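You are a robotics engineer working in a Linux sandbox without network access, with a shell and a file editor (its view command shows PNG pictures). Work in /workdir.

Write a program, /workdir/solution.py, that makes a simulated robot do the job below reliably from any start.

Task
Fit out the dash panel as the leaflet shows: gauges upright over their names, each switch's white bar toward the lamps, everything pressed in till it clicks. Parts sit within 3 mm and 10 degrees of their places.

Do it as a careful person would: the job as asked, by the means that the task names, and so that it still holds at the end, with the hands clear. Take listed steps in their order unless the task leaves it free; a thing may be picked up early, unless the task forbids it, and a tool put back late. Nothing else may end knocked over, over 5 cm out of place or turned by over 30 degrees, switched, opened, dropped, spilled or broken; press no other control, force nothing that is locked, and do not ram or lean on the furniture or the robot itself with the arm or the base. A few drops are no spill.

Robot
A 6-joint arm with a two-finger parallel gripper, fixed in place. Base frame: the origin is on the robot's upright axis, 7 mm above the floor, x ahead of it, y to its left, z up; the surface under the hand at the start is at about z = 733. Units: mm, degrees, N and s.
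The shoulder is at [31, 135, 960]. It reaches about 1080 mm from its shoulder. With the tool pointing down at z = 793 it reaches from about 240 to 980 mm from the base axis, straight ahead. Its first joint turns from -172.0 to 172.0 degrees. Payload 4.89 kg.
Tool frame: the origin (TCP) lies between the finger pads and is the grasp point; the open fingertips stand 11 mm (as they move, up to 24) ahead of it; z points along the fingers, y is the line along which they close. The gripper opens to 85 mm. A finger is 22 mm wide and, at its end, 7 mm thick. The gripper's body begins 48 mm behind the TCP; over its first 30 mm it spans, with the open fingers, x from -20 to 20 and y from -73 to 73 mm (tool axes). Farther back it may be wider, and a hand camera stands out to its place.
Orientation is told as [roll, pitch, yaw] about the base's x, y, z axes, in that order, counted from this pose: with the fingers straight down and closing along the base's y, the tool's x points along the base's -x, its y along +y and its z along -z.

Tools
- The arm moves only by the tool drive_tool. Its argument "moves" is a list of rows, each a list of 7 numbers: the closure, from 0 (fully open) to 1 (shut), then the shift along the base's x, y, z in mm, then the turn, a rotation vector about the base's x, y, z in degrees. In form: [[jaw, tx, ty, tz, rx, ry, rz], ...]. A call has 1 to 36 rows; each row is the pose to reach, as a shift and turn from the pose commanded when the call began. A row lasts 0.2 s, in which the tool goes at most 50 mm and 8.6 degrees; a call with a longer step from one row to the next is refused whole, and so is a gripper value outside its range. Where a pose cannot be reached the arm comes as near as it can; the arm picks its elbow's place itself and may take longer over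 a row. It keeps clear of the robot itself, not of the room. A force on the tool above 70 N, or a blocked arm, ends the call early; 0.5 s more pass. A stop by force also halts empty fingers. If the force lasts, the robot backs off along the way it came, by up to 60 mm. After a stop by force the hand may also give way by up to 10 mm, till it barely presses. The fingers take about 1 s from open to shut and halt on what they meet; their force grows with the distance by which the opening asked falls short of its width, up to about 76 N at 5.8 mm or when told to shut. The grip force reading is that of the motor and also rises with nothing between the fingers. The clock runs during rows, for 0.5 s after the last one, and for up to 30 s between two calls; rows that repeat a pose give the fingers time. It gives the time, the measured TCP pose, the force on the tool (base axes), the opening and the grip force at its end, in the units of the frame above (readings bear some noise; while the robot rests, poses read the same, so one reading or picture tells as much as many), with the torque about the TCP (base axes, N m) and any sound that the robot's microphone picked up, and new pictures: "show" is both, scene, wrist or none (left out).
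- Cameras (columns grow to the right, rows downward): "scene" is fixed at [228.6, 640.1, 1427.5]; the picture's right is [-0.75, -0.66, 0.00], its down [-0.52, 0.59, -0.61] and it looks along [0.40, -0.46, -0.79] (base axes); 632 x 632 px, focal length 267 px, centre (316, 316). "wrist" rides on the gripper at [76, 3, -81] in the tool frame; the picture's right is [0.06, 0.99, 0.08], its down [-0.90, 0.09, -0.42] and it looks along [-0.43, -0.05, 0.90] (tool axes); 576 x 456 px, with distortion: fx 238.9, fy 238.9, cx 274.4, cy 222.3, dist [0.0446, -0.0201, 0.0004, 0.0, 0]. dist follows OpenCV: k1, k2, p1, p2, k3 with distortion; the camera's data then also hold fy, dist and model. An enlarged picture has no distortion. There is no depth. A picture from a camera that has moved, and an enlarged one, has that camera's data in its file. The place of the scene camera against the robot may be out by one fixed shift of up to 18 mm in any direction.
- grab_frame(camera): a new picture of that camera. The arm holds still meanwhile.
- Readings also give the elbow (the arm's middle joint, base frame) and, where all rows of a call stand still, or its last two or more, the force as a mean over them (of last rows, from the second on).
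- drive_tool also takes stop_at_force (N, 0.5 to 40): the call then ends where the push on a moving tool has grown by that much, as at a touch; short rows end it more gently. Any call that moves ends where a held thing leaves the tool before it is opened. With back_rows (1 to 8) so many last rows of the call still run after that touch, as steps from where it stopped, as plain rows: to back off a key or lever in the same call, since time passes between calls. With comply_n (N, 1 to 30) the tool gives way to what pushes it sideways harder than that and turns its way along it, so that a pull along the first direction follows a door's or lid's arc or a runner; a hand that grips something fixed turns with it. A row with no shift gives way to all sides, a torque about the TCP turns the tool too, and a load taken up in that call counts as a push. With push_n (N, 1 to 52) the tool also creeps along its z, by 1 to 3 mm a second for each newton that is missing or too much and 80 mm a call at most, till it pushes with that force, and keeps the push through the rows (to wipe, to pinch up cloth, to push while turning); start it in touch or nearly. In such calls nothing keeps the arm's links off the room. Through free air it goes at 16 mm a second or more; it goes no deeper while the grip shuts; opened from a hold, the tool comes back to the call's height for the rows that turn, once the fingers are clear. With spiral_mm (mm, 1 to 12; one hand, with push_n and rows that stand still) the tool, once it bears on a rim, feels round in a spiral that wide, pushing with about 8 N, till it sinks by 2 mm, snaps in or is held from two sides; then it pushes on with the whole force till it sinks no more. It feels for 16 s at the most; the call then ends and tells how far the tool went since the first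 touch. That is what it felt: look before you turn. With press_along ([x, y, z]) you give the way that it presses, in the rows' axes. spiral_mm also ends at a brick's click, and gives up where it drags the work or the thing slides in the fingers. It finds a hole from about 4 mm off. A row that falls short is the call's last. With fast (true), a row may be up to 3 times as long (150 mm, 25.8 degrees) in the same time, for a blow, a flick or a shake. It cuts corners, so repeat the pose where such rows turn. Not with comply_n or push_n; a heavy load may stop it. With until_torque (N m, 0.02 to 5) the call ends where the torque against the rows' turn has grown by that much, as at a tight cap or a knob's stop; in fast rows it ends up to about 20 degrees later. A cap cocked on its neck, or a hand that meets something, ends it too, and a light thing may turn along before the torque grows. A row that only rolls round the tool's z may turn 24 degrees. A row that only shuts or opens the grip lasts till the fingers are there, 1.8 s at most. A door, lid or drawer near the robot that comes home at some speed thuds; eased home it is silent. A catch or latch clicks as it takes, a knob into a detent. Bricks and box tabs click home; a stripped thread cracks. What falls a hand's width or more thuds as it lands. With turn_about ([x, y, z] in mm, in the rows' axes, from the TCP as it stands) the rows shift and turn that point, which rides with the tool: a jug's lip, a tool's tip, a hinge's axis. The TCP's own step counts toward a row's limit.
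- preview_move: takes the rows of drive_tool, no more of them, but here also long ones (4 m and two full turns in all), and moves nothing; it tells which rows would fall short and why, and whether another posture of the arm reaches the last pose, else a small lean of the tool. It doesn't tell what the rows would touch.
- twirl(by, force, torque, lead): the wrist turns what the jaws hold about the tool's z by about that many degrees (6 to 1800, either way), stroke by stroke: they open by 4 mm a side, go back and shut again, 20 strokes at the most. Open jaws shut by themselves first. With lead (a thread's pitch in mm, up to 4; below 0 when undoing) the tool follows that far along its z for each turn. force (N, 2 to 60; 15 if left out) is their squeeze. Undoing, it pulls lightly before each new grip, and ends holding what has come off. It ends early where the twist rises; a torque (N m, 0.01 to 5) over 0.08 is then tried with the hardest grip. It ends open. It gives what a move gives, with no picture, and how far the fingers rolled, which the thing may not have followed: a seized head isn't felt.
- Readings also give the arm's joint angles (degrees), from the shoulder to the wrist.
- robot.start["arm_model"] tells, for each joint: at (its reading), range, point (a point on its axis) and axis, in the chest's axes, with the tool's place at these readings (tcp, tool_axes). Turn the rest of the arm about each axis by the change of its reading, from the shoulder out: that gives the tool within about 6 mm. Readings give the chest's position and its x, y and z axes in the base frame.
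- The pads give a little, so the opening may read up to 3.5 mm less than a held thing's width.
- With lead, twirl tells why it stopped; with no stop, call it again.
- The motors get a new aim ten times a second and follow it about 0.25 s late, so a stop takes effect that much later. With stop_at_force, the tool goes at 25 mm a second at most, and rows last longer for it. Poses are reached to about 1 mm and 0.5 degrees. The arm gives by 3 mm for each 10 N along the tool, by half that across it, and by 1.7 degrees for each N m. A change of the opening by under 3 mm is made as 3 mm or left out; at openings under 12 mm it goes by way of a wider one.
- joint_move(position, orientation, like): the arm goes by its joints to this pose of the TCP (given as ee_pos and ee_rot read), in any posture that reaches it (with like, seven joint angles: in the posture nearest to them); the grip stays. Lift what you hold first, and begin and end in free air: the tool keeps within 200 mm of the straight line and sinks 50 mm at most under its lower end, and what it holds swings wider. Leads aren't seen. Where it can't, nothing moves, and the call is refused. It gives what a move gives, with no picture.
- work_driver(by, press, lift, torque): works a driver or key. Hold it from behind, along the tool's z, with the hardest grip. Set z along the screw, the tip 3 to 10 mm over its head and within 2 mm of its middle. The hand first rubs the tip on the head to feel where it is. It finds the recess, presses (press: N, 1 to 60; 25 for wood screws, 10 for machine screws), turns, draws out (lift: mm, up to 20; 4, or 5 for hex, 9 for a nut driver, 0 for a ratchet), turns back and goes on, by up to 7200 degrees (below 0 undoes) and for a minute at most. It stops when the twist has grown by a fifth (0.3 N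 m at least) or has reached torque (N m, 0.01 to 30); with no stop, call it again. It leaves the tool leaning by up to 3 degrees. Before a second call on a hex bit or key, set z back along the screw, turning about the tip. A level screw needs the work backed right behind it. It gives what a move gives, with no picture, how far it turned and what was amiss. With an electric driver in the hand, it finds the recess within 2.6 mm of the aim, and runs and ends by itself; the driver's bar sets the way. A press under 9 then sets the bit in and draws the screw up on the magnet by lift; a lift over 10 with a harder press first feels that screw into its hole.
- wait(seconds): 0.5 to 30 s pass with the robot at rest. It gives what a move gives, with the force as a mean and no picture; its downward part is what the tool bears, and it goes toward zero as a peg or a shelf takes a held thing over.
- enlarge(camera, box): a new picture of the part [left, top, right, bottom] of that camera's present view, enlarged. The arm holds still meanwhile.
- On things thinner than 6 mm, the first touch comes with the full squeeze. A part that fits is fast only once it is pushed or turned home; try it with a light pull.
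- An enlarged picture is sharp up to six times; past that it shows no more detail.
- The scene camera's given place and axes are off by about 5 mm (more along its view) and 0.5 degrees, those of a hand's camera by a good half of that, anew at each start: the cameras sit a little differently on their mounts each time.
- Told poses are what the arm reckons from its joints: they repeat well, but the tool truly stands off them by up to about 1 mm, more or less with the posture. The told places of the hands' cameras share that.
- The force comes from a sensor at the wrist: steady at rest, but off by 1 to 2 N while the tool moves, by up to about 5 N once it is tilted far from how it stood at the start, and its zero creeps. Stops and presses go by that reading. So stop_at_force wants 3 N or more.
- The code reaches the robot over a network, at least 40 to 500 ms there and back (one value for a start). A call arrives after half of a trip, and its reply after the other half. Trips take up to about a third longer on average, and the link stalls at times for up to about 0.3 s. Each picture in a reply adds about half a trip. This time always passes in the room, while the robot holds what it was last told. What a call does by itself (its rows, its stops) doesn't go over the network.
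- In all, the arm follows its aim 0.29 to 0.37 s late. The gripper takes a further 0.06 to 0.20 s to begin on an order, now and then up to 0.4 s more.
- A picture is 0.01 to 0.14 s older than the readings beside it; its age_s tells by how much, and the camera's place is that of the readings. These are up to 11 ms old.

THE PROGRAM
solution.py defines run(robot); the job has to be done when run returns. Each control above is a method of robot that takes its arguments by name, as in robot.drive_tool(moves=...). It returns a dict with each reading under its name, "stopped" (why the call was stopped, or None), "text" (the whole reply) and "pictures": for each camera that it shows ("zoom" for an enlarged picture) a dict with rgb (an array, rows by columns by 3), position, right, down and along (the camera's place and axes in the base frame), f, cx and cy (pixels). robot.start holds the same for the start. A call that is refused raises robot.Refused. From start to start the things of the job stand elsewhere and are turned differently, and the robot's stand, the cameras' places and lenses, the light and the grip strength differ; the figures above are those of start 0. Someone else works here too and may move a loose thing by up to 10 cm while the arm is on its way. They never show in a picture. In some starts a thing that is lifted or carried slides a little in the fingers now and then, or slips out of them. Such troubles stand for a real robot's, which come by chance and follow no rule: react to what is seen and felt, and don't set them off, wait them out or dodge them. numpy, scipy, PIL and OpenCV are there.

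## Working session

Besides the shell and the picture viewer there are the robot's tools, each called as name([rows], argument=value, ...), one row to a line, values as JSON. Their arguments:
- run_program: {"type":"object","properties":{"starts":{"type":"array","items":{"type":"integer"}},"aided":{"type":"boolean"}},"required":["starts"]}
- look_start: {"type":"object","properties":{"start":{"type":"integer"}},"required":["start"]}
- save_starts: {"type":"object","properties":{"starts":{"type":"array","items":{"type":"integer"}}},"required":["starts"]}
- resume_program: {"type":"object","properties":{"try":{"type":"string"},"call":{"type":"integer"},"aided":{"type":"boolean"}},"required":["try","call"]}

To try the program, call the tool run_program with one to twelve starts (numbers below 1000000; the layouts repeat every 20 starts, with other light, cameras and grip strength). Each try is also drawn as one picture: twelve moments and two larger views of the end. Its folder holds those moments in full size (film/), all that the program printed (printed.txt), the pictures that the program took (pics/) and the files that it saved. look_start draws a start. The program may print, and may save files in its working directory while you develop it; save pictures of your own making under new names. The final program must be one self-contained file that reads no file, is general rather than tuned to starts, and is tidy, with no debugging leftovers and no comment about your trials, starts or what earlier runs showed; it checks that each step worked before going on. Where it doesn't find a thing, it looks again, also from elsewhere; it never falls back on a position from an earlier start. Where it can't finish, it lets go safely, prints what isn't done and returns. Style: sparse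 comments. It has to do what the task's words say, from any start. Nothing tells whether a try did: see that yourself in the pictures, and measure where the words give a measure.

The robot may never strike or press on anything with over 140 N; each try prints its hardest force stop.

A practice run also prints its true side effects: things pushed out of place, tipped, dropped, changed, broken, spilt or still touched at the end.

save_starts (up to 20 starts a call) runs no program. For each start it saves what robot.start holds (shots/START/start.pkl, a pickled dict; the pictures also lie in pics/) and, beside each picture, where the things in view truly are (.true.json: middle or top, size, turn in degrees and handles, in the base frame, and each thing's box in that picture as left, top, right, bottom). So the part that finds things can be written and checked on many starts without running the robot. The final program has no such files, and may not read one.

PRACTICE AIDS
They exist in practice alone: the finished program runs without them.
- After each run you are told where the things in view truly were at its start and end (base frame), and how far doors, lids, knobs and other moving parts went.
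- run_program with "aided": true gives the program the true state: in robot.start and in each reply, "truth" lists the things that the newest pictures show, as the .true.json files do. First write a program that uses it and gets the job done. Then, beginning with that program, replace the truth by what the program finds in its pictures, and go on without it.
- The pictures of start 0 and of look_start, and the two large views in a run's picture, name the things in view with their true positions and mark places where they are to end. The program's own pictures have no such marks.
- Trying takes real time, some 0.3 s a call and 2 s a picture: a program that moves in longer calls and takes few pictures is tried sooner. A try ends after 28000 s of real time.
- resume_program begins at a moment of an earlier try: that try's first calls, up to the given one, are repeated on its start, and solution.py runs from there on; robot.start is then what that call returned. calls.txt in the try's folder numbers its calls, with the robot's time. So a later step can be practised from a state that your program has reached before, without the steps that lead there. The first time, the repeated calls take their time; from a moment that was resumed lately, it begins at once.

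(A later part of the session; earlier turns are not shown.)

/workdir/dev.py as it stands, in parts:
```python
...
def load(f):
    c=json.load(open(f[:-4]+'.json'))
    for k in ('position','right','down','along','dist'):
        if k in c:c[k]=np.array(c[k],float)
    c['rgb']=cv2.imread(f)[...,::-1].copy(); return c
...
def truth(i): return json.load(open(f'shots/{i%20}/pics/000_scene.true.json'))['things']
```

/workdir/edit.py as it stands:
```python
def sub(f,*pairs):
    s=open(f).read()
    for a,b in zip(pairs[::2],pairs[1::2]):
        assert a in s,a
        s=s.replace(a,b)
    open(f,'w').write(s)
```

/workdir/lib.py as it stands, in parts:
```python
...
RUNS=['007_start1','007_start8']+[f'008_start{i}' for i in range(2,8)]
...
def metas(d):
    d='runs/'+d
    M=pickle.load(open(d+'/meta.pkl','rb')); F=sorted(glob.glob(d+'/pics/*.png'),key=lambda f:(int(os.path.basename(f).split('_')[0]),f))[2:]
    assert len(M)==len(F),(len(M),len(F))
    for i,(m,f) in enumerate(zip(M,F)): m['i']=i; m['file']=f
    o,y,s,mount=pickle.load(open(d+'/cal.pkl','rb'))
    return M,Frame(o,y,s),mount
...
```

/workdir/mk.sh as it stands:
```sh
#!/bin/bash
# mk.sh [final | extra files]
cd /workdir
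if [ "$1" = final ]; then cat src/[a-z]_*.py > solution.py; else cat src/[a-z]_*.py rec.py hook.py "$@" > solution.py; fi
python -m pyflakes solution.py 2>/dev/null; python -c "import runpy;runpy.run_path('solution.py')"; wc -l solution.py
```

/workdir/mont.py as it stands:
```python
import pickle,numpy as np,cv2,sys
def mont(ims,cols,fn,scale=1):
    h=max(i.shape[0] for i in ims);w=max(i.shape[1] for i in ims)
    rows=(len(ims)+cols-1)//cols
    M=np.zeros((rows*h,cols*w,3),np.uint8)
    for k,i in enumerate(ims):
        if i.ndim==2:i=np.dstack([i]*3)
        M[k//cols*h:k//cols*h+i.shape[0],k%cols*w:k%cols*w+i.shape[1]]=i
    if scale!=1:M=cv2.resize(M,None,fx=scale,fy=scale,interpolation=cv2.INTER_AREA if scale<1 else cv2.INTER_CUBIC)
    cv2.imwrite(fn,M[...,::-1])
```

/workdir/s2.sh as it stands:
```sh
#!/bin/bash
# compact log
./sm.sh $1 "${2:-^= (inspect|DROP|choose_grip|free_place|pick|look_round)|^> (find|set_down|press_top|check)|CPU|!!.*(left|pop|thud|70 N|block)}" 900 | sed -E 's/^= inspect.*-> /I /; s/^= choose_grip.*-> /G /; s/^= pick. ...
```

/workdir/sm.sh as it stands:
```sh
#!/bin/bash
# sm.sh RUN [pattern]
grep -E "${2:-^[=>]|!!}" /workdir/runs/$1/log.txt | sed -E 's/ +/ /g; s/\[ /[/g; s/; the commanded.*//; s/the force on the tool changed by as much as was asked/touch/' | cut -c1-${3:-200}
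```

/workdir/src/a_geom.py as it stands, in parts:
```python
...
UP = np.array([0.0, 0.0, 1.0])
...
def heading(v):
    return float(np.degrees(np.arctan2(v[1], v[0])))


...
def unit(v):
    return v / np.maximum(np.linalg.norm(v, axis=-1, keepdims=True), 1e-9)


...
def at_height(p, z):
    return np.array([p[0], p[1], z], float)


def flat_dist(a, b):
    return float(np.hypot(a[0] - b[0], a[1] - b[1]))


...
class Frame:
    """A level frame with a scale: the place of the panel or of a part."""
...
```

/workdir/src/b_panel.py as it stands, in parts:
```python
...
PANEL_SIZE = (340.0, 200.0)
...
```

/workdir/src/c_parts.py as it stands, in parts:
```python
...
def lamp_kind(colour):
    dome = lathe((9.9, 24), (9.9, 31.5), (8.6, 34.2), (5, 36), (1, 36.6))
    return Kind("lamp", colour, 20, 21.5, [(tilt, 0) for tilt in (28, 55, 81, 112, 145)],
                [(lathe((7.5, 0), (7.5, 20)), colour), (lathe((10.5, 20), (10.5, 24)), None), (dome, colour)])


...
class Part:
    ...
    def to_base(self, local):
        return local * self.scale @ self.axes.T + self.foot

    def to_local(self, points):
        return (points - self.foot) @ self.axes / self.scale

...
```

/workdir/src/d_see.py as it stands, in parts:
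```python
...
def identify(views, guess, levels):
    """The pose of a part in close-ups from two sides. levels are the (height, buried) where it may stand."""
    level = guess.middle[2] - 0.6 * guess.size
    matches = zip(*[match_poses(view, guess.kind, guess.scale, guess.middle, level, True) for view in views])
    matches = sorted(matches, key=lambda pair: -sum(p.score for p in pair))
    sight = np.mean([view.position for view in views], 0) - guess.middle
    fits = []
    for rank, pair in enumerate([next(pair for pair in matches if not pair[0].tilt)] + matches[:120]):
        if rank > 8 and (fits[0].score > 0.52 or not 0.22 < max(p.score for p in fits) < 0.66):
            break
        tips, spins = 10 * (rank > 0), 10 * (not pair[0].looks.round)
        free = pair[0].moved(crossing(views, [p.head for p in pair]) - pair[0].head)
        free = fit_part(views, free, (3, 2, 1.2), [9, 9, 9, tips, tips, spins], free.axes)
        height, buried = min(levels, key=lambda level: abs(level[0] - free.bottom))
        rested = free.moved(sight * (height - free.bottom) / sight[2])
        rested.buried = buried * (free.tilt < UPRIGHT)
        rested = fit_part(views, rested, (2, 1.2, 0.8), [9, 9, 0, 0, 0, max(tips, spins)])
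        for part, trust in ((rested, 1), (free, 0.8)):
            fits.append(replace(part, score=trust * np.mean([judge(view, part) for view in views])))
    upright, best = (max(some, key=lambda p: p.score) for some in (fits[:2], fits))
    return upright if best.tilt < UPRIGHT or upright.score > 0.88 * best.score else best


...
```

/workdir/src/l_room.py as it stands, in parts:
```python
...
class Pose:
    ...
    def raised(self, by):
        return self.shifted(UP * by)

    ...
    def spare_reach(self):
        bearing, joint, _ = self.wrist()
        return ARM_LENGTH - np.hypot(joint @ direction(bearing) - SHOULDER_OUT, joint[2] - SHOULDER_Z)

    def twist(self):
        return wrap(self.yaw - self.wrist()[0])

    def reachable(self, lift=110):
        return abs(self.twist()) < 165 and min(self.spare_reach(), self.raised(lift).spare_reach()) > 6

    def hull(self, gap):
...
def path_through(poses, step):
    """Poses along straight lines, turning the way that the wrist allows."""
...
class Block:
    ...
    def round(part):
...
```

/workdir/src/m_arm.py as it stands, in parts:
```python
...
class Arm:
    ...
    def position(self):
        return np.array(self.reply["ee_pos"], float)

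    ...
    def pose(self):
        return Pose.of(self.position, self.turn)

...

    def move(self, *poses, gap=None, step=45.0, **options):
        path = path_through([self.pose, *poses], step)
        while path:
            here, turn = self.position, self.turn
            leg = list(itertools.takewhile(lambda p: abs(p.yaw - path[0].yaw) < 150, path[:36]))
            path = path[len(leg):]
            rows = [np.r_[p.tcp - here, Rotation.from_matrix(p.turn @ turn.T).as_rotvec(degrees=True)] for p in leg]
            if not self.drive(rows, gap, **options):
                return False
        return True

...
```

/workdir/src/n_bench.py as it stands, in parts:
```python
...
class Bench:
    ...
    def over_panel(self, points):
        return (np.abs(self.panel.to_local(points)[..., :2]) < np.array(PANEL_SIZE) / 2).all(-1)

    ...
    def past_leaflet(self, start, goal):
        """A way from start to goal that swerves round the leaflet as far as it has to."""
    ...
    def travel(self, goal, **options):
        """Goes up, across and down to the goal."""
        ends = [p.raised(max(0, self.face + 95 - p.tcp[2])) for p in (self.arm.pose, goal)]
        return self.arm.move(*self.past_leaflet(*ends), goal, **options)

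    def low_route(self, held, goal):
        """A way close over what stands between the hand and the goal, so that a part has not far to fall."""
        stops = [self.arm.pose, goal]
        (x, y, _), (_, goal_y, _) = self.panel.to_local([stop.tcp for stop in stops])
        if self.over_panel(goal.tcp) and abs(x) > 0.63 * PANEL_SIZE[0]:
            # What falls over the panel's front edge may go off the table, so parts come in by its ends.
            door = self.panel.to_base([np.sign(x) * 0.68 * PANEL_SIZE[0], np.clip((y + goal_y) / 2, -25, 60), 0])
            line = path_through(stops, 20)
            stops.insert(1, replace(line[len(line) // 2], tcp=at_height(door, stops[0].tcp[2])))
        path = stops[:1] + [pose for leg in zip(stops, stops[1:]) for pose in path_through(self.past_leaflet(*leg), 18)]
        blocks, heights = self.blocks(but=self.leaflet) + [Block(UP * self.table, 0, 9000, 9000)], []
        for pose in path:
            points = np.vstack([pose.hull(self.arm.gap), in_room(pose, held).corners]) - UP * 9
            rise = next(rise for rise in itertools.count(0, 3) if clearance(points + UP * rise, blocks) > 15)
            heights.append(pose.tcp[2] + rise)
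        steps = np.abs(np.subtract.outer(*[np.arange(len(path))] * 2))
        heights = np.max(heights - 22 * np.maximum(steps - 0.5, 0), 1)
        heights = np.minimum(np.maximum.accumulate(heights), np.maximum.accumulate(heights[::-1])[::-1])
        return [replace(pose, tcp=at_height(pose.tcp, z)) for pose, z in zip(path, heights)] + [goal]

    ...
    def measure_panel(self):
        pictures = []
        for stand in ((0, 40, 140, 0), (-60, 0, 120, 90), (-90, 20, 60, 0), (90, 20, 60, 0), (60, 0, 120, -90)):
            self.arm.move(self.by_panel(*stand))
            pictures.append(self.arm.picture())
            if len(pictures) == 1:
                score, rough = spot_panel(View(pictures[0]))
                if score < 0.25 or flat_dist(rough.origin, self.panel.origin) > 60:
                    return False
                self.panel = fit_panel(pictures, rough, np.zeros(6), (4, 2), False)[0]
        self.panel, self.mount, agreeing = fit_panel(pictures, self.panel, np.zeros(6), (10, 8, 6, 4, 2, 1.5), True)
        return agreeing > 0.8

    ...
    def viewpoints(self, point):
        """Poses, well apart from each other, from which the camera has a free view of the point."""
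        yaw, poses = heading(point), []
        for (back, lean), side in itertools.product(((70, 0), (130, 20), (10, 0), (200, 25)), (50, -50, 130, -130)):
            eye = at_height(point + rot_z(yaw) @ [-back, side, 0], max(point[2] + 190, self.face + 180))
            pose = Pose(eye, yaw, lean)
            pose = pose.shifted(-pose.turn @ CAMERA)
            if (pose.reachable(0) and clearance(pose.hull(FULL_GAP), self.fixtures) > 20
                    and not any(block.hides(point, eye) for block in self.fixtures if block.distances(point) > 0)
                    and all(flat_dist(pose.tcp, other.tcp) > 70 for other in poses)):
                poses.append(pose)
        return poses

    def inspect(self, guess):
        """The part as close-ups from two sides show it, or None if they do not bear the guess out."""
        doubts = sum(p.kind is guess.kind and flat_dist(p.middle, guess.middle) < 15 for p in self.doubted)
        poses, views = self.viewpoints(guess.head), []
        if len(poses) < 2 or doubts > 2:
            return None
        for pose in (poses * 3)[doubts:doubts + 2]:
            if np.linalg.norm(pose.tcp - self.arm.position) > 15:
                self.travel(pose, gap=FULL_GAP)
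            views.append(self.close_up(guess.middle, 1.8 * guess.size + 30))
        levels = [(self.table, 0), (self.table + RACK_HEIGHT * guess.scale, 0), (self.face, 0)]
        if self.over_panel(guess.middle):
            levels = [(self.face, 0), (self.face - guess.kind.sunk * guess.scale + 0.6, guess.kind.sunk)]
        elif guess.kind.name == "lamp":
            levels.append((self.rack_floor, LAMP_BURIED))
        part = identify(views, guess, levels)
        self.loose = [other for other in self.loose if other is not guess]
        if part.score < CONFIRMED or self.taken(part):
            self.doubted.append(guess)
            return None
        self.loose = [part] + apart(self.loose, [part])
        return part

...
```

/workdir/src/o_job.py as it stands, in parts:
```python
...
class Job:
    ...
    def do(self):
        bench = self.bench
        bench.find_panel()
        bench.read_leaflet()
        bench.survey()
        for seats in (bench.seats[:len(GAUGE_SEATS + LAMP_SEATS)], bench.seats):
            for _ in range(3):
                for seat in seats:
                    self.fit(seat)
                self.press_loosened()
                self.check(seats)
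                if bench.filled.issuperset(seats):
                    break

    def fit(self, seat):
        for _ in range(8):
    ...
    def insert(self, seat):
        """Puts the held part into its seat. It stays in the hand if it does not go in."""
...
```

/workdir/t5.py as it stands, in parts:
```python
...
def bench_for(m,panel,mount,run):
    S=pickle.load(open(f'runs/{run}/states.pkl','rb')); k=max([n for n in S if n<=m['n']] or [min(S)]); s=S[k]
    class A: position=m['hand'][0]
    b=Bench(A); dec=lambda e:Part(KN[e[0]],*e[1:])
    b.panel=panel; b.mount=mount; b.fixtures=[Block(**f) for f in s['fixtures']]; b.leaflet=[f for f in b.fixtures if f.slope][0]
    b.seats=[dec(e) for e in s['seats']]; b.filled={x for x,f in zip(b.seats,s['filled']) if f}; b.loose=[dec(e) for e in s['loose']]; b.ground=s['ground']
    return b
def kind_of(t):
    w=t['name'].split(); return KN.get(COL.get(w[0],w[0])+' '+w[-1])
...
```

```bash
cd /workdir && cat > e1.py <<'EOF'
from edit import sub
sub('src/c_parts.py',"(28, 55, 81, 112, 145)],","(28, 55, 81, 112, 145, 180)],")
sub('src/d_see.py',"""    fits = []
    for rank""","""    fits, plainly_upright = [], 0.7 if guess.kind.round else 0.52
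    for rank""","fits[0].score > 0.52 or","fits[0].score > plainly_upright or")
sub('src/l_room.py',"""        return abs(self.twist()) < 165 and min(self.spare_reach(), self.raised(lift).spare_reach()) > 6
""","""        # A hand that leans far to the arm's side folds against the forearm.
        aside = np.sin(np.radians(self.lean)) * np.sin(np.radians(self.twist()))
        spare = min(self.spare_reach(), self.raised(lift).spare_reach())
        return abs(self.twist()) < 165 and abs(aside) < 0.72 and spare > 6
""")
sub('src/m_arm.py',"""    def move(self, *poses, gap=None, step=45.0, **options):
""","""    def move(self, *poses, gap=None, step=45.0, **options):
        \"\"\"Goes through the poses; true if it reached the last.\"\"\"
""","""                return False
        return True

    def settle""","""                return False
        return np.linalg.norm(self.position - poses[-1].tcp) < 6

    def settle""")
sub('src/n_bench.py',"""        \"\"\"Goes up, across and down to the goal.\"\"\"
        ends = [p.raised(max(0, self.face + 95 - p.tcp[2])) for p in (self.arm.pose, goal)]
        return self.arm.move(*self.past_leaflet(*ends), goal, **options)
""","""        \"\"\"Goes up, across and down to the goal; true if it got there.\"\"\"
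        for _ in range(2):
            ends = [p.raised(max(0, self.face + 95 - p.tcp[2])) for p in (self.arm.pose, goal)]
            if self.arm.move(*self.past_leaflet(*ends), goal, **options):
                return True
            self.arm.move(replace(self.arm.pose.raised(max(0, self.face + 95 - self.arm.position[2])), lean=0))
        return False
""",
"""        if self.over_panel(goal.tcp) and abs(x) > 0.63 * PANEL_SIZE[0]:
            # What falls over the panel's front edge may go off the table, so parts come in by its ends.
            door = self.panel.to_base([np.sign(x) * 0.68 * PANEL_SIZE[0], np.clip((y + goal_y) / 2, -25, 60), 0])
            line = path_through(stops, 20)
            stops.insert(1, replace(line[len(line) // 2], tcp=at_height(door, stops[0].tcp[2])))
""","""        if self.over_panel(goal.tcp) and abs(x) > PANEL_SIZE[0] / 2:
            # What falls over the panel's front edge may go off the table, so parts come in by its ends.
            door = self.panel.to_base([np.sign(x) * 0.68 * PANEL_SIZE[0], np.clip((y + goal_y) / 2, -25, 60), 0])
            line = path_through(stops, 20)
            stops.insert(1, replace(line[len(line) // 2], tcp=at_height(door, stops[0].tcp[2])))
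""")
EOF
python e1.py; cat > t9.py <<'EOF'
from lib import *
# where do parts start, in the panel's frame
import json
for s in range(20):
    T={}
    for f in glob.glob(f'shots/{s}/pics/*.true.json'):
        J=json.load(open(f)); J=J if isinstance(J,list) else J.get('things',J)
        for t in J: T[(t['name'],tuple(t['centre']))]=t
    T=list(T.values()); p=[t for t in T if 'panel' in t['name']][0]
    S=max(p['size'])/340
    F=Frame(np.array(p['centre'],float),p['yaw'],1)
    L=np.array([F.to_local(t['centre'])[:2] for t in T if t['name'].split()[-1] in('gauge','lamp','switch','knob')])
    print(s,p['size'],len(L),'min|x|',np.abs(L[:,0]).min().round(),'y',L[:,1].min().round(),L[:,1].max().round(),[tuple(l.round().astype(int).tolist()) for l in L if abs(l[0])<230])
EOF
python t9.py
```

```text
Traceback (most recent call last):
  File "/workdir/t9.py", line 9, in <module>
    T=list(T.values()); p=[t for t in T if 'panel' in t['name']][0]
                          ~~~~~~~~~~~~~~~~~~~~~~~~~~~~~~~~~~~~~~^^^
IndexError: list index out of range
```

```bash
cd /workdir && cat dev.py | head -40; ls shots/3 shots/3/pics; head -c 900 shots/3/pics/*scene.true.json
```

```text
import json,glob,os
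from mont import *
from base import *
def load(f):
    c=json.load(open(f[:-4]+'.json'))
    for k in ('position','right','down','along','dist'):
        if k in c:c[k]=np.array(c[k],float)
    c['rgb']=cv2.imread(f)[...,::-1].copy(); return c
def ortho(c,o,yaw,w,h,res):
    u=(np.arange(int(w/res))-(int(w/res)-1)/2)*res; v=-(np.arange(int(h/res))-(int(h/res)-1)/2)*res
    U,V=np.meshgrid(u,v); R=Rz(yaw)
    P=np.array(o,float)+U[...,None]*R[:,0]+V[...,None]*R[:,1]
    m=project(c,P).astype(np.float32)
    return cv2.remap(c['rgb'],m[...,0],m[...,1],cv2.INTER_CUBIC)
def start(i): return pickle.load(open(f'shots/{i}/start.pkl','rb'))
def truth(i): return json.load(open(f'shots/{i%20}/pics/000_scene.true.json'))['things']
shots/3:
pics
start.pkl

shots/3/pics:
000_scene.json
000_scene.png
000_scene.true.json
000_wrist.json
000_wrist.png
000_wrist.true.json
{"time_s": 0.0, "things": [{"name": "fuel gauge", "centre": [786.0, 353.0, 766.0], "size": [54.0, 54.0, 38.0], "yaw": -37.0, "tilt": 0, "foot_top_z": [747.0, 785.0], "box": [228, 383, 247, 404]}, {"name": "oil gauge", "centre": [702.0, 368.0, 772.0], "size": [54.0, 54.0, 49.0], "yaw": -121.0, "tilt": 0, "foot_top_z": [747.0, 797.0], "box": [236, 401, 256, 426]}, {"name": "water gauge", "centre": [819.0, 439.0, 770.0], "size": [54.0, 54.0, 45.0], "yaw": -86.0, "tilt": 0, "foot_top_z": [747.0, 793.0], "box": [196, 390, 217, 413]}, {"name": "volts gauge", "centre": [884.0, 534.0, 768.0], "size": [54.0, 54.0, 42.0], "yaw": -154.0, "tilt": 0, "foot_top_z": [747.0, 789.0], "box": [155, 394, 178, 416]}, {"name": "green warning lamp", "centre": [790.0, -310.0, 772.0], "size": [20.0, 20.0, 34.0], "yaw": 59.0, "tilt": 0, "foot_top_z": [755.0, 789.0]}, {"name": "red warning lamp", "centre": [789.0,
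```

```bash
cd /workdir && python -c "
from dev import *
print([ (t['name'],t.get('size')) for t in truth(3)])"; grep -n "DROP" runs/017_start14/log.txt | cut -c1-200
```

```text
[('fuel gauge', [54.0, 54.0, 38.0]), ('oil gauge', [54.0, 54.0, 49.0]), ('water gauge', [54.0, 54.0, 45.0]), ('volts gauge', [54.0, 54.0, 42.0]), ('green warning lamp', [20.0, 20.0, 34.0]), ('red warning lamp', [20.0, 20.0, 34.0]), ('blue warning lamp', [20.0, 20.0, 34.0]), ('orange warning lamp', [20.0, 20.0, 34.0]), ('black rocker switch', [22.0, 32.0, 31.0]), ('black rocker switch', [22.0, 32.0, 31.0]), ('red rocker switch', [22.0, 32.0, 31.0]), ('black rocker switch', [22.0, 32.0, 31.0]), ('black rocker switch', [22.0, 32.0, 31.0]), ('cream knob', [24.0, 24.0, 20.0]), ('cream knob', [24.0, 24.0, 20.0]), ('lamp block', [187.0, 56.0, 19.0])]
56:= DROP 12 19 [-198.   56.   67.] <yellow gauge [831.2 315.7 833.1] y-90 t0 s0.81 | err [-17.8 -44.3  72.1] y-87 t0>
112:= DROP 13 23 [-179.   17.   85.] <green gauge [789.3 301.5 847.3] y-96 t0 s0.67 | err [ -6.7 -39.5  74.3] y-45 t68>
277:= DROP 4 22 [-245.   21.   58.] <blue gauge [800.4 362.4 823.5] y-96 t0 s0.79 | err [ 11.4 -36.6  58.5] y-106 t0>
339:= DROP 17 26 [-10.  54.  79.] <red gauge [808.  141.2 843.2] y-99 t0 s0.80 | err [  4.  -20.8  25.2] y-88 t42>
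516:= DROP 7 24 [195.   4.  52.] <green lamp [739.5 -45.9 824.3] y32 t0 s0.83 | err [-8.5 22.1 65.3] y-8 t180>
705:= DROP 14 19 [ 27. -13.  59.] <red lamp [740.4 112.1 830.9] y12 t0 s0.82 | err [20.4 13.1 16.9] y-173 t81>
819:= DROP 14 21 [120.  -8.  59.] <blue lamp [735.8  25.2 831.3] y42 t0 s0.79 | err [-82.2  34.2  17.3] y99 t81>
907:= DROP 16 22 [150.  -8.  60.] <orange lamp [732.1  -3.1 832. ] y19 t0 s0.88 | err [12.1 88.9 80. ] y-147 t81>
1710:= DROP 4 19 [194. -31.  55.] <black switch [706.8 -41.9 827.7] y-92 t0 s0.75 | err [ 1.8 85.1 74.7] y-113 t82>
1768:= DROP 9 26 [248. -32.  -4.] <red switch [700.4 -92.1 772.3] y-10 t0 s0.79 | err [21.4 32.9 14.3] y-48 t0>
1822:= DROP 11 26 [ -91. -110.   73.] <black switch [663.8 231.8 843.7] y168 t0 s0.77 | err [-39.2   2.8  41.7] y-96 t0>
2043:= DROP 7 33 [301. -50. -18.] <cream knob [ 678.4 -139.8  765.6] y14 t0 s0.78 | err [20.4 44.2 13.6] y-125 t0>
2110:= DROP 9 25 [-119.  -36.   66.] <cream knob [733.6 251.2 844.9] y-11 t0 s0.75 | err [ 18.6 -22.8  27.9] y-92 t0>
```

```bash
cd /workdir && cat > t9.py <<'EOF'
from lib import *
for run in RUNS+['013_start0','015_start9','015_start10','016_start11','016_start12','017_start13','017_start14']:
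    o,y,s,mount=pickle.load(open(f'runs/{run}/cal.pkl','rb')); F=Frame(o,y,s)
    T=truth(int(run.split('start')[1]))
    L=[(t['name'].split()[-1][0],F.to_local(t['centre'])[:2].round().astype(int).tolist()) for t in T if t['name'].split()[-1] in('gauge','lamp','switch','knob')]
    print(run,round(s,2),min(l[1] for _,l in L),max(l[1] for _,l in L),[(n,l) for n,l in L if abs(l[0])<235])
EOF
python t9.py
```

```text
007_start1 1.01 -180 157 [('k', [-228, -164])]
007_start8 1.07 -146 172 [('g', [-176, -133]), ('s', [234, -54])]
008_start2 1.03 -168 172 [('g', [-171, -156]), ('s', [192, -168]), ('s', [222, -91]), ('k', [-229, -37])]
008_start3 0.94 -209 106 [('s', [227, -37])]
008_start4 1.08 -164 167 [('g', [-227, -51]), ('s', [167, -161])]
008_start5 1.0 -170 150 [('k', [-169, -170])]
008_start6 1.0 -155 126 [('g', [-233, 94]), ('s', [209, -155])]
008_start7 1.06 -176 165 [('g', [-211, 165]), ('s', [215, -34]), ('k', [-211, -156])]
013_start0 0.98 -176 188 [('s', [230, -176])]
015_start9 0.93 -153 163 [('s', [218, -23])]
015_start10 0.95 -206 114 [('g', [-190, -177]), ('k', [202, -206])]
016_start11 1.06 -188 148 [('s', [180, -163]), ('s', [-233, -185])]
016_start12 0.97 -198 166 [('s', [-204, -198]), ('k', [233, -58])]
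017_start13 0.96 -216 81 [('g', [-232, 51]), ('s', [195, -166]), ('k', [-187, -216])]
017_start14 0.94 -207 144 [('s', [-207, -145]), ('s', [218, -132]), ('s', [219, -207])]
```

```bash
cd /workdir && cat > e1.py <<'EOF'
from edit import sub
sub('src/n_bench.py',"if self.over_panel(goal.tcp) and abs(x) > PANEL_SIZE[0] / 2:",
"if self.over_panel(goal.tcp) and not self.over_panel(stops[0].tcp) and abs(x) > PANEL_SIZE[0] / 3:",
"""        yaw, poses = heading(point), []
""","""        yaw, poses, sights = heading(point), [], []
""",
"""                    and all(flat_dist(pose.tcp, other.tcp) > 70 for other in poses)):
                poses.append(pose)
""","""                    and all(unit(eye - point) @ sight < np.cos(np.radians(19)) for sight in sights)):
                poses.append(pose)
                sights.append(unit(eye - point))
""",
"""        doubts = sum(p.kind is guess.kind and flat_dist(p.middle, guess.middle) < 15 for p in self.doubted)
""","""        doubts = sum(p.kind is guess.kind and flat_dist(p.middle, guess.middle) < 15 and guess.score < p.score + 0.2
                     for p in self.doubted)
""")
sub('src/o_job.py',"""                if bench.filled.issuperset(seats):
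                    break
""","""                if bench.filled.issuperset(seats):
                    break
                bench.doubted.clear()
""")
EOF
python e1.py; cat > t9.py <<'EOF'
from t5 import *
for run in ['013_start0','015_start9','015_start10','016_start11','016_start12','017_start13','017_start14']:
    if not os.path.exists(f'runs/{run}/states.pkl'): continue
    M,panel,mount=metas(run); b=bench_for(M[0],panel,mount,run)
    T=truth(int(run.split('start')[1]))
    print(run,[(int(np.hypot(*t['centre'][:2])),len(b.viewpoints(np.array(t['centre'])+UP*10))) for t in T if kind_of(t)])
EOF
python t9.py; ./mk.sh
```

```text
013_start0 [(978, 2), (899, 6), (819, 8), (904, 6), (937, 6), (838, 7), (870, 7), (902, 6), (708, 8), (706, 8), (639, 8), (658, 8), (568, 8), (766, 6), (825, 6)]
015_start9 [(996, 2), (919, 6), (1018, 2), (829, 8), (847, 8), (867, 8), (811, 8), (827, 8), (712, 8), (716, 8), (629, 8), (898, 6), (724, 8), (720, 8), (672, 8)]
015_start10 [(960, 2), (873, 8), (689, 8), (951, 2), (774, 8), (779, 8), (772, 8), (773, 8), (797, 8), (684, 8), (704, 8), (731, 8), (552, 8), (535, 6), (716, 6)]
016_start11 [(811, 8), (886, 6), (969, 2), (873, 8), (862, 8), (814, 8), (836, 8), (890, 6), (534, 8), (682, 8), (523, 8), (596, 8), (625, 8), (650, 6), (810, 6)]
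016_start12 [(795, 8), (907, 6), (973, 2), (844, 8), (877, 8), (887, 6), (871, 8), (856, 8), (745, 8), (748, 8), (662, 8), (787, 8), (602, 6), (667, 6)]
017_start13 [(852, 8), (866, 8), (954, 2), (791, 8), (798, 7), (805, 7), (814, 8), (795, 8), (704, 8), (696, 8), (718, 8), (551, 8), (754, 8), (626, 6), (641, 6)]
017_start14 [(1049, 2), (922, 6), (872, 8), (989, 2), (771, 8), (770, 8), (776, 8), (783, 8), (697, 8), (727, 8), (681, 8), (612, 8), (542, 8), (673, 8), (803, 8)]
1640 solution.py
```

run_program(starts=[15,16,17,18,19,21,22,23], aided=true)

```text
start 15: the program ran to its end; ended at 733 s after 430 calls; force stops 0; side effects: none; picture: runs/020_start15/film.png
truly, at the start (base frame, mm): fuel gauge middle [683.0, 604.0, 752.0], turned -49.0 degrees; oil gauge middle [810.0, 481.0, 758.0], turned -147.0 degrees; water gauge middle [866.0, 552.0, 756.0], turned -91.0 degrees; volts gauge middle [731.0, 462.0, 754.0], turned -102.0 degrees; green warning lamp middle [767.0, -129.0, 758.0], turned 2.0 degrees; red warning lamp middle [765.0, -178.0, 758.0], turned 151.0 degrees; blue warning lamp middle [768.0, -81.0, 758.0], turned -36.0 degrees; orange warning lamp middle [764.0, -227.0, 758.0], turned -22.0 degrees; black rocker switch middle [700.0, -37.0, 749.0], turned -83.0 degrees; black rocker switch middle [693.0, -87.0, 749.0], turned -78.0 degrees; red rocker switch middle [684.0, -189.0, 749.0], turned -59.0 degrees; black rocker switch middle [608.0, -31.0, 749.0], turned -10.0 degrees; black rocker switch middle [566.0, -163.0, 749.0], turned -134.0 degrees; cream knob middle [666.0, 443.0, 743.0], turned -106.0 degrees; cream knob middle [601.0, 524.0, 743.0], turned -58.0 degrees; lamp block middle [766.0, -154.0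, 742.0], turned -92.0 degrees
truly, at the end (base frame, mm): fuel gauge middle [774.0, 311.0, 787.0], turned -90.0 degrees; oil gauge middle [773.0, 236.0, 782.0], turned -90.0 degrees; water gauge middle [773.0, 160.0, 783.0], turned -88.0 degrees; volts gauge middle [773.0, 84.0, 785.0], turned -90.0 degrees; green warning lamp middle [707.0, 280.0, 795.0], turned 53.0 degrees; red warning lamp middle [706.0, 225.0, 795.0], turned -158.0 degrees; blue warning lamp middle [706.0, 171.0, 795.0], turned -16.0 degrees; orange warning lamp middle [706.0, 116.0, 795.0], turned 6.0 degrees; black rocker switch middle [660.0, 243.0, 795.0], turned -90.0 degrees; black rocker switch middle [660.0, 153.0, 795.0], turned -90.0 degrees; red rocker switch middle [660.0, 198.0, 795.0], turned -90.0 degrees; black rocker switch middle [659.0, 109.0, 795.0], turned -90.0 degrees; black rocker switch middle [660.0, 288.0, 795.0], turned -90.0 degrees; cream knob middle [666.0, 60.0, 810.0], turned -136.0 degrees; cream knob middle [667.0, 336.0, 810.0], turned -99.0 degrees; leaflet middle [1003.0, 121.0, 866.0], turned -75.0 degrees
The panel is fitted out and every part clicked.

start 16: the program ran to its end; ended at 794 s after 455 calls; force stops 0; side effects: none; picture: runs/020_start16/film.png
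truly, at the start (base frame, mm): fuel gauge middle [758.0, 506.0, 763.0], turned -63.0 degrees; oil gauge middle [925.0, 332.0, 769.0], turned -95.0 degrees; water gauge middle [743.0, 420.0, 767.0], turned -77.0 degrees; volts gauge middle [875.0, 489.0, 765.0], turned -110.0 degrees; green warning lamp middle [801.0, -175.0, 769.0], turned 151.0 degrees; red warning lamp middle [814.0, -127.0, 769.0], turned -92.0 degrees; blue warning lamp middle [789.0, -222.0, 769.0], turned 176.0 degrees; orange warning lamp middle [776.0, -270.0, 769.0], turned -172.0 degrees; black rocker switch middle [607.0, -31.0, 760.0], turned -73.0 degrees; black rocker switch middle [725.0, -143.0, 760.0], turned -101.0 degrees; red rocker switch middle [575.0, -184.0, 760.0], turned -69.0 degrees; black rocker switch middle [646.0, -135.0, 760.0], turned -61.0 degrees; black rocker switch middle [640.0, -272.0, 760.0], turned -104.0 degrees; cream knob middle [645.0, 407.0, 754.0], turned -94.0 degrees; cream knob middle [592.0, 463.0, 754.0], turned -91.0 degrees; lamp block middle [795.0, -199.0, 753.0], turned -105.0 degrees
truly, at the end (base frame, mm): fuel gauge middle [821.0, 236.0, 799.0], turned -96.0 degrees; oil gauge middle [812.0, 160.0, 793.0], turned -96.0 degrees; water gauge middle [803.0, 83.0, 795.0], turned -97.0 degrees; volts gauge middle [794.0, 6.0, 797.0], turned -95.0 degrees; green warning lamp middle [749.0, 212.0, 807.0], turned -148.0 degrees; red warning lamp middle [743.0, 157.0, 807.0], turned -79.0 degrees; blue warning lamp middle [737.0, 102.0, 807.0], turned -130.0 degrees; orange warning lamp middle [730.0, 47.0, 807.0], turned -151.0 degrees; black rocker switch middle [682.0, 44.0, 806.0], turned -97.0 degrees; black rocker switch middle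 [688.0, 89.0, 806.0], turned -97.0 degrees; red rocker switch middle [693.0, 135.0, 806.0], turned -97.0 degrees; black rocker switch middle [698.0, 180.0, 806.0], turned -97.0 degrees; black rocker switch middle [703.0, 225.0, 806.0], turned -96.0 degrees; cream knob middle [716.0, 273.0, 822.0], turned -140.0 degrees; cream knob middle [684.0, -6.0, 822.0], turned -132.0 degrees; leaflet middle [1034.0, 26.0, 867.0], turned -74.0 degrees
The panel is fitted out and every part clicked.

start 17: the program ran to its end; ended at 798 s after 393 calls; force stops 0; side effects: none; picture: runs/020_start17/film.png
truly, at the start (base frame, mm): fuel gauge middle [762.0, 529.0, 762.0], turned -98.0 degrees; oil gauge middle [880.0, 270.0, 768.0], turned -134.0 degrees; water gauge middle [883.0, 434.0, 766.0], turned -117.0 degrees; volts gauge middle [695.0, 381.0, 764.0], turned -124.0 degrees; green warning lamp middle [771.0, -152.0, 767.0], turned -175.0 degrees; red warning lamp middle [754.0, -250.0, 767.0], turned 95.0 degrees; blue warning lamp middle [763.0, -201.0, 767.0], turned -160.0 degrees; orange warning lamp middle [746.0, -298.0, 767.0], turned 8.0 degrees; black rocker switch middle [665.0, -135.0, 758.0], turned -60.0 degrees; black rocker switch middle [638.0, -335.0, 758.0], turned -34.0 degrees; red rocker switch middle [681.0, -194.0, 758.0], turned -131.0 degrees; black rocker switch middle [563.0, -99.0, 758.0], turned -36.0 degrees; black rocker switch middle [564.0, -162.0, 758.0], turned -85.0 degrees; cream knob middle [598.0, 391.0, 752.0], turned -60.0 degrees; cream knob middle [624.0, 493.0, 752.0], turned -91.0 degrees
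truly, at the end (base frame, mm): fuel gauge middle [793.0, 239.0, 797.0], turned -96.0 degrees; oil gauge middle [786.0, 162.0, 792.0], turned -95.0 degrees; water gauge middle [778.0, 85.0, 794.0], turned -95.0 degrees; volts gauge middle [770.0, 8.0, 796.0], turned -95.0 degrees; green warning lamp middle [722.0, 213.0, 805.0], turned -124.0 degrees; red warning lamp middle [716.0, 158.0, 805.0], turned 147.0 degrees; blue warning lamp middle [711.0, 102.0, 805.0], turned -147.0 degrees; orange warning lamp middle [706.0, 47.0, 805.0], turned 26.0 degrees; black rocker switch middle [662.0, 89.0, 805.0], turned -96.0 degrees; black rocker switch middle [675.0, 225.0, 805.0], turned -96.0 degrees; red rocker switch middle [666.0, 135.0, 805.0], turned -96.0 degrees; black rocker switch middle [658.0, 44.0, 805.0], turned -96.0 degrees; black rocker switch middle [671.0, 180.0, 805.0], turned -96.0 degrees; cream knob middle [660.0, -6.0, 821.0], turned -87.0 degrees; cream knob middle [687.0, 274.0, 821.0], turned -137.0 degrees; leaflet middle [964.0, -21.0, 867.0], turned -105.0 degrees
The panel is fitted out and every part clicked.

start 18: the program ran to its end; ended at 596 s after 379 calls; force stops 0; side effects: none; picture: runs/020_start18/film.png
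truly, at the start (base frame, mm): fuel gauge middle [722.0, 497.0, 750.0], turned -98.0 degrees; oil gauge middle [813.0, 400.0, 756.0], turned -119.0 degrees; water gauge middle [719.0, 384.0, 754.0], turned -93.0 degrees; volts gauge middle [935.0, 515.0, 752.0], turned -103.0 degrees; green warning lamp middle [803.0, -261.0, 756.0], turned -4.0 degrees; red warning lamp middle [820.0, -216.0, 756.0], turned -120.0 degrees; blue warning lamp middle [837.0, -171.0, 756.0], turned 19.0 degrees; orange warning lamp middle [853.0, -125.0, 756.0], turned -49.0 degrees; black rocker switch middle [686.0, -117.0, 747.0], turned -89.0 degrees; black rocker switch middle [655.0, -195.0, 747.0], turned -41.0 degrees; red rocker switch middle [588.0, -140.0, 747.0], turned -71.0 degrees; black rocker switch middle [577.0, -238.0, 747.0], turned -105.0 degrees; black rocker switch middle [589.0, 387.0, 747.0], turned 156.0 degrees; cream knob middle [706.0, -193.0, 741.0], turned -114.0 degrees; cream knob middle [672.0, 471.0, 741.0], turned -114.0 degrees
truly, at the end (base frame, mm): fuel gauge middle [819.0, 239.0, 785.0], turned -96.0 degrees; oil gauge middle [812.0, 164.0, 779.0], turned -96.0 degrees; water gauge middle [805.0, 89.0, 781.0], turned -95.0 degrees; volts gauge middle [797.0, 14.0, 783.0], turned -94.0 degrees; green warning lamp middle [750.0, 213.0, 793.0], turned 60.0 degrees; red warning lamp middle [745.0, 160.0, 793.0], turned -55.0 degrees; blue warning lamp middle [739.0, 106.0, 793.0], turned -17.0 degrees; orange warning lamp middle [734.0, 52.0, 793.0], turned -34.0 degrees; black rocker switch middle [691.0, 93.0, 792.0], turned -96.0 degrees; black rocker switch middle [687.0, 49.0, 792.0], turned -96.0 degrees; red rocker switch middle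 [696.0, 137.0, 792.0], turned -95.0 degrees; black rocker switch middle [700.0, 181.0, 792.0], turned -96.0 degrees; black rocker switch middle [704.0, 226.0, 792.0], turned -96.0 degrees; cream knob middle [689.0, 0.0, 808.0], turned -99.0 degrees; cream knob middle [716.0, 273.0, 808.0], turned -159.0 degrees; leaflet middle [1010.0, 132.0, 861.0], turned -90.0 degrees
The panel is fitted out and every part clicked.

start 19: the program ran to its end; ended at 828 s after 430 calls; force stops 0; side effects: none; picture: runs/020_start19/film.png
truly, at the start (base frame, mm): fuel gauge middle [590.0, 637.0, 754.0], turned -69.0 degrees; oil gauge middle [623.0, 483.0, 760.0], turned -159.0 degrees; water gauge middle [743.0, 478.0, 758.0], turned -63.0 degrees; volts gauge middle [843.0, 482.0, 756.0], turned -70.0 degrees; green warning lamp middle [793.0, -17.0, 760.0], turned 39.0 degrees; red warning lamp middle [780.0, -110.0, 760.0], turned -129.0 degrees; blue warning lamp middle [787.0, -63.0, 760.0], turned 115.0 degrees; orange warning lamp middle [800.0, 30.0, 760.0], turned 139.0 degrees; black rocker switch middle [712.0, -50.0, 751.0], turned -92.0 degrees; black rocker switch middle [573.0, 33.0, 751.0], turned -81.0 degrees; red rocker switch middle [556.0, -16.0, 751.0], turned 62.0 degrees; black rocker switch middle [638.0, -50.0, 751.0], turned -5.0 degrees; black rocker switch middle [674.0, -94.0, 751.0], turned 119.0 degrees; cream knob middle [488.0, 409.0, 745.0], turned -62.0 degrees; cream knob middle [539.0, 469.0, 745.0], turned -53.0 degrees
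truly, at the end (base frame, mm): fuel gauge middle [746.0, 361.0, 788.0], turned -86.0 degrees; oil gauge middle [751.0, 288.0, 783.0], turned -83.0 degrees; water gauge middle [757.0, 215.0, 785.0], turned -85.0 degrees; volts gauge middle [763.0, 141.0, 786.0], turned -86.0 degrees; green warning lamp middle [683.0, 325.0, 796.0], turned 6.0 degrees; red warning lamp middle [687.0, 273.0, 796.0], turned -64.0 degrees; blue warning lamp middle [691.0, 220.0, 796.0], turned 129.0 degrees; orange warning lamp middle [695.0, 167.0, 796.0], turned 152.0 degrees; black rocker switch middle [641.0, 286.0, 795.0], turned -86.0 degrees; black rocker switch middle [651.0, 156.0, 795.0], turned -86.0 degrees; red rocker switch middle [644.0, 243.0, 795.0], turned -86.0 degrees; black rocker switch middle [638.0, 329.0, 795.0], turned -85.0 degrees; black rocker switch middle [648.0, 200.0, 795.0], turned -86.0 degrees; cream knob middle [641.0, 377.0, 810.0], turned -97.0 degrees; cream knob middle [661.0, 110.0, 810.0], turned -78.0 degrees; leaflet middle [979.0, 129.0, 877.0], turned -74.0 degrees
The panel is fitted out and every part clicked.

start 21: the program ran to its end; ended at 730 s after 424 calls; force stops 0; side effects: none; picture: runs/020_start21/film.png
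truly, at the start (base frame, mm): fuel gauge middle [705.0, 528.0, 767.0], turned -86.0 degrees; oil gauge middle [675.0, 634.0, 773.0], turned -141.0 degrees; water gauge middle [824.0, 636.0, 771.0], turned -53.0 degrees; volts gauge middle [610.0, 520.0, 769.0], turned -116.0 degrees; green warning lamp middle [832.0, -137.0, 773.0], turned 0.0 degrees; red warning lamp middle [775.0, 3.0, 773.0], turned -118.0 degrees; blue warning lamp middle [794.0, -44.0, 773.0], turned -6.0 degrees; orange warning lamp middle [813.0, -91.0, 773.0], turned 34.0 degrees; black rocker switch middle [706.0, -22.0, 763.0], turned -84.0 degrees; black rocker switch middle [713.0, -73.0, 763.0], turned -133.0 degrees; red rocker switch middle [550.0, -68.0, 763.0], turned -53.0 degrees; black rocker switch middle [637.0, -45.0, 763.0], turned 81.0 degrees; black rocker switch middle [691.0, -120.0, 763.0], turned 148.0 degrees; cream knob middle [515.0, 474.0, 757.0], turned -97.0 degrees; cream knob middle [538.0, 611.0, 757.0], turned -103.0 degrees
truly, at the end (base frame, mm): fuel gauge middle [739.0, 384.0, 803.0], turned -85.0 degrees; oil gauge middle [747.0, 306.0, 797.0], turned -85.0 degrees; water gauge middle [754.0, 228.0, 799.0], turned -84.0 degrees; volts gauge middle [762.0, 150.0, 801.0], turned -83.0 degrees; green warning lamp middle [673.0, 345.0, 811.0], turned 35.0 degrees; red warning lamp middle [678.0, 288.0, 811.0], turned -83.0 degrees; blue warning lamp middle [684.0, 232.0, 811.0], turned 29.0 degrees; orange warning lamp middle [689.0, 176.0, 811.0], turned 50.0 degrees; black rocker switch middle [624.0, 348.0, 811.0], turned -85.0 degrees; black rocker switch middle [642.0, 164.0, 811.0], turned -85.0 degrees; red rocker switch middle [633.0,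 256.0, 811.0], turned -84.0 degrees; black rocker switch middle [637.0, 210.0, 811.0], turned -84.0 degrees; black rocker switch middle [629.0, 302.0, 811.0], turned -84.0 degrees; cream knob middle [654.0, 114.0, 827.0], turned -120.0 degrees; cream knob middle [626.0, 399.0, 827.0], turned -138.0 degrees; leaflet middle [943.0, 335.0, 887.0], turned -79.0 degrees
The panel is fitted out and every part clicked.

start 22: the program ran to its end; ended at 774 s after 373 calls; force stops 0; side effects: none; picture: runs/020_start22/film.png
truly, at the start (base frame, mm): fuel gauge middle [532.0, 410.0, 752.0], turned -85.0 degrees; oil gauge middle [750.0, 511.0, 758.0], turned -104.0 degrees; water gauge middle [662.0, 574.0, 756.0], turned -47.0 degrees; volts gauge middle [864.0, 573.0, 754.0], turned -121.0 degrees; green warning lamp middle [806.0, -218.0, 758.0], turned 138.0 degrees; red warning lamp middle [803.0, -115.0, 758.0], turned -113.0 degrees; blue warning lamp middle [802.0, -64.0, 758.0], turned -108.0 degrees; orange warning lamp middle [805.0, -167.0, 758.0], turned -74.0 degrees; black rocker switch middle [534.0, 36.0, 749.0], turned -107.0 degrees; black rocker switch middle [679.0, -142.0, 749.0], turned -118.0 degrees; red rocker switch middle [690.0, -55.0, 749.0], turned -107.0 degrees; black rocker switch middle [540.0, 492.0, 749.0], turned -146.0 degrees; black rocker switch middle [614.0, 8.0, 749.0], turned -128.0 degrees; cream knob middle [542.0, -51.0, 742.0], turned -93.0 degrees; cream knob middle [653.0, 474.0, 742.0], turned -135.0 degrees
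truly, at the end (base frame, mm): fuel gauge middle [746.0, 362.0, 790.0], turned -88.0 degrees; oil gauge middle [749.0, 281.0, 783.0], turned -88.0 degrees; water gauge middle [752.0, 201.0, 785.0], turned -88.0 degrees; volts gauge middle [755.0, 121.0, 788.0], turned -86.0 degrees; green warning lamp middle [677.0, 325.0, 798.0], turned -172.0 degrees; red warning lamp middle [679.0, 268.0, 798.0], turned -60.0 degrees; blue warning lamp middle [681.0, 210.0, 798.0], turned -96.0 degrees; orange warning lamp middle [683.0, 153.0, 798.0], turned -52.0 degrees; black rocker switch middle [632.0, 190.0, 797.0], turned -88.0 degrees; black rocker switch middle [627.0, 332.0, 797.0], turned -88.0 degrees; red rocker switch middle [630.0, 237.0, 797.0], turned -87.0 degrees; black rocker switch middle [629.0, 284.0, 797.0], turned -88.0 degrees; black rocker switch middle [634.0, 143.0, 797.0], turned -88.0 degrees; cream knob middle [632.0, 383.0, 814.0], turned -91.0 degrees; cream knob middle [643.0, 91.0, 814.0], turned -43.0 degrees; leaflet middle [936.0, 115.0, 863.0], turned -86.0 degrees
The panel is fitted out and every part clicked.

start 23: the program ran to its end; ended at 672 s after 359 calls; force stops 0; side effects: none; picture: runs/020_start23/film.png
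truly, at the start (base frame, mm): fuel gauge middle [786.0, 353.0, 766.0], turned -37.0 degrees; oil gauge middle [702.0, 368.0, 772.0], turned -121.0 degrees; water gauge middle [819.0, 439.0, 770.0], turned -86.0 degrees; volts gauge middle [884.0, 534.0, 768.0], turned -154.0 degrees; red warning lamp middle [789.0, -217.0, 772.0], turned 157.0 degrees; blue warning lamp middle [789.0, -264.0, 772.0], turned -15.0 degrees; orange warning lamp middle [789.0, -170.0, 772.0], turned -133.0 degrees; black rocker switch middle [578.0, -81.0, 763.0], turned -59.0 degrees; black rocker switch middle [578.0, -305.0, 763.0], turned 101.0 degrees; red rocker switch middle [546.0, -140.0, 763.0], turned -114.0 degrees; black rocker switch middle [622.0, -120.0, 763.0], turned -51.0 degrees; black rocker switch middle [703.0, -82.0, 763.0], turned 74.0 degrees; cream knob middle [576.0, 391.0, 757.0], turned -103.0 degrees; cream knob middle [635.0, 383.0, 757.0], turned -73.0 degrees; lamp block middle [789.0, -240.0, 757.0], turned -90.0 degrees
truly, at the end (base frame, mm): fuel gauge middle [808.0, 234.0, 800.0], turned -94.0 degrees; oil gauge middle [802.0, 161.0, 795.0], turned -94.0 degrees; water gauge middle [797.0, 88.0, 797.0], turned -94.0 degrees; volts gauge middle [791.0, 15.0, 798.0], turned -91.0 degrees; green warning lamp middle [741.0, 208.0, 808.0], turned 105.0 degrees; red warning lamp middle [737.0, 155.0, 808.0], turned -156.0 degrees; blue warning lamp middle [733.0, 103.0, 808.0], turned 11.0 degrees; orange warning lamp middle [729.0, 51.0, 808.0], turned -119.0 degrees; black rocker switch middle [687.0, 90.0, 807.0], turned -94.0 degrees; black rocker switch middle [697.0, 219.0, 807.0], turned -94.0 degrees; red rocker switch middle [690.0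, 133.0, 807.0], turned -94.0 degrees; black rocker switch middle [694.0, 176.0, 807.0], turned -94.0 degrees; black rocker switch middle [684.0, 47.0, 807.0], turned -95.0 degrees; cream knob middle [687.0, -1.0, 822.0], turned -137.0 degrees; cream knob middle [707.0, 265.0, 822.0], turned -87.0 degrees; leaflet middle [1018.0, 139.0, 874.0], turned -82.0 degrees
The panel is fitted out and every part clicked.
```

```bash
cd /workdir; for s in 15 16 17 18 19 21 22 23; do echo "== $s"; ./s2.sh 020_start$s '^= (inspect.*None|pick.*False)|^> (set_down|check)|CPU|!!.*(left|pop|thud|70 N|block|reach)' 150; echo "spirals $(grep -c 'first touch' runs/020_start$s/log.txt) tops $(grep -c '^> press_top' runs/020_start$s/log.txt) finds $(grep -c '^> find' runs/020_start$s/log.txt) looks $(grep -c '^= look_round' runs/020_start$s/log.txt)"; done
```

```text
== 15
> check [<773 311 787] y-90 t0 s0.00
> check [<773 311 787] y-90 t0 s0.00
CPU 68.880705369
spirals 1 tops 7 finds 15 looks 19
== 16
#24 out of reach, approached as far as the arm can: row 6 (row 6: joint 3 at its end (1 is at the shoulder); short by 8.0 mm and 0.0 degrees)
#26 out of reach, approached as far as the arm can: row 2 (row 2: joint 3 at its end (1 is at the shoulder); short by 10.0 mm and 1.0 degrees)
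> check [<821 236 798] y-97 t0 s0.00
> check [<821 236 798] y-97 t0 s0.00
CPU 86.94154649
spirals 2 tops 10 finds 15 looks 19
== 17
> check [<793 238 797] y-96 t0 s0.00
> check [<793 238 797] y-96 t0 s0.00
CPU 65.844118461
spirals 2 tops 5 finds 15 looks 19
== 18
P False
> check [<818 238 784] y-96 t0 s0.00
> check [<818 238 784] y-96 t0 s0.00
CPU 62.058363023
spirals 4 tops 3 finds 16 looks 20
== 19
> check [<746 361 788] y-86 t0 s0.00
> check [<746 361 788] y-86 t0 s0.00
CPU 62.609869143
spirals 2 tops 8 finds 15 looks 19
== 21
> check [<739 384 803] y-85 t0 s0.00
P False
I None
> check [<739 384 803] y-85 t0 s0.00
CPU 98.23499960699999
spirals 2 tops 7 finds 16 looks 20
== 22
> check [<746 361 788] y-88 t0 s0.00
P False
> check [<746 361 788] y-88 t0 s0.00
CPU 94.89475425900001
spirals 3 tops 3 finds 16 looks 20
== 23
> check [<807 233 798] y-94 t0 s0.00
> check [<807 233 798] y-94 t0 s0.00
CPU 64.04492850199999
spirals 3 tops 0 finds 15 looks 19
```

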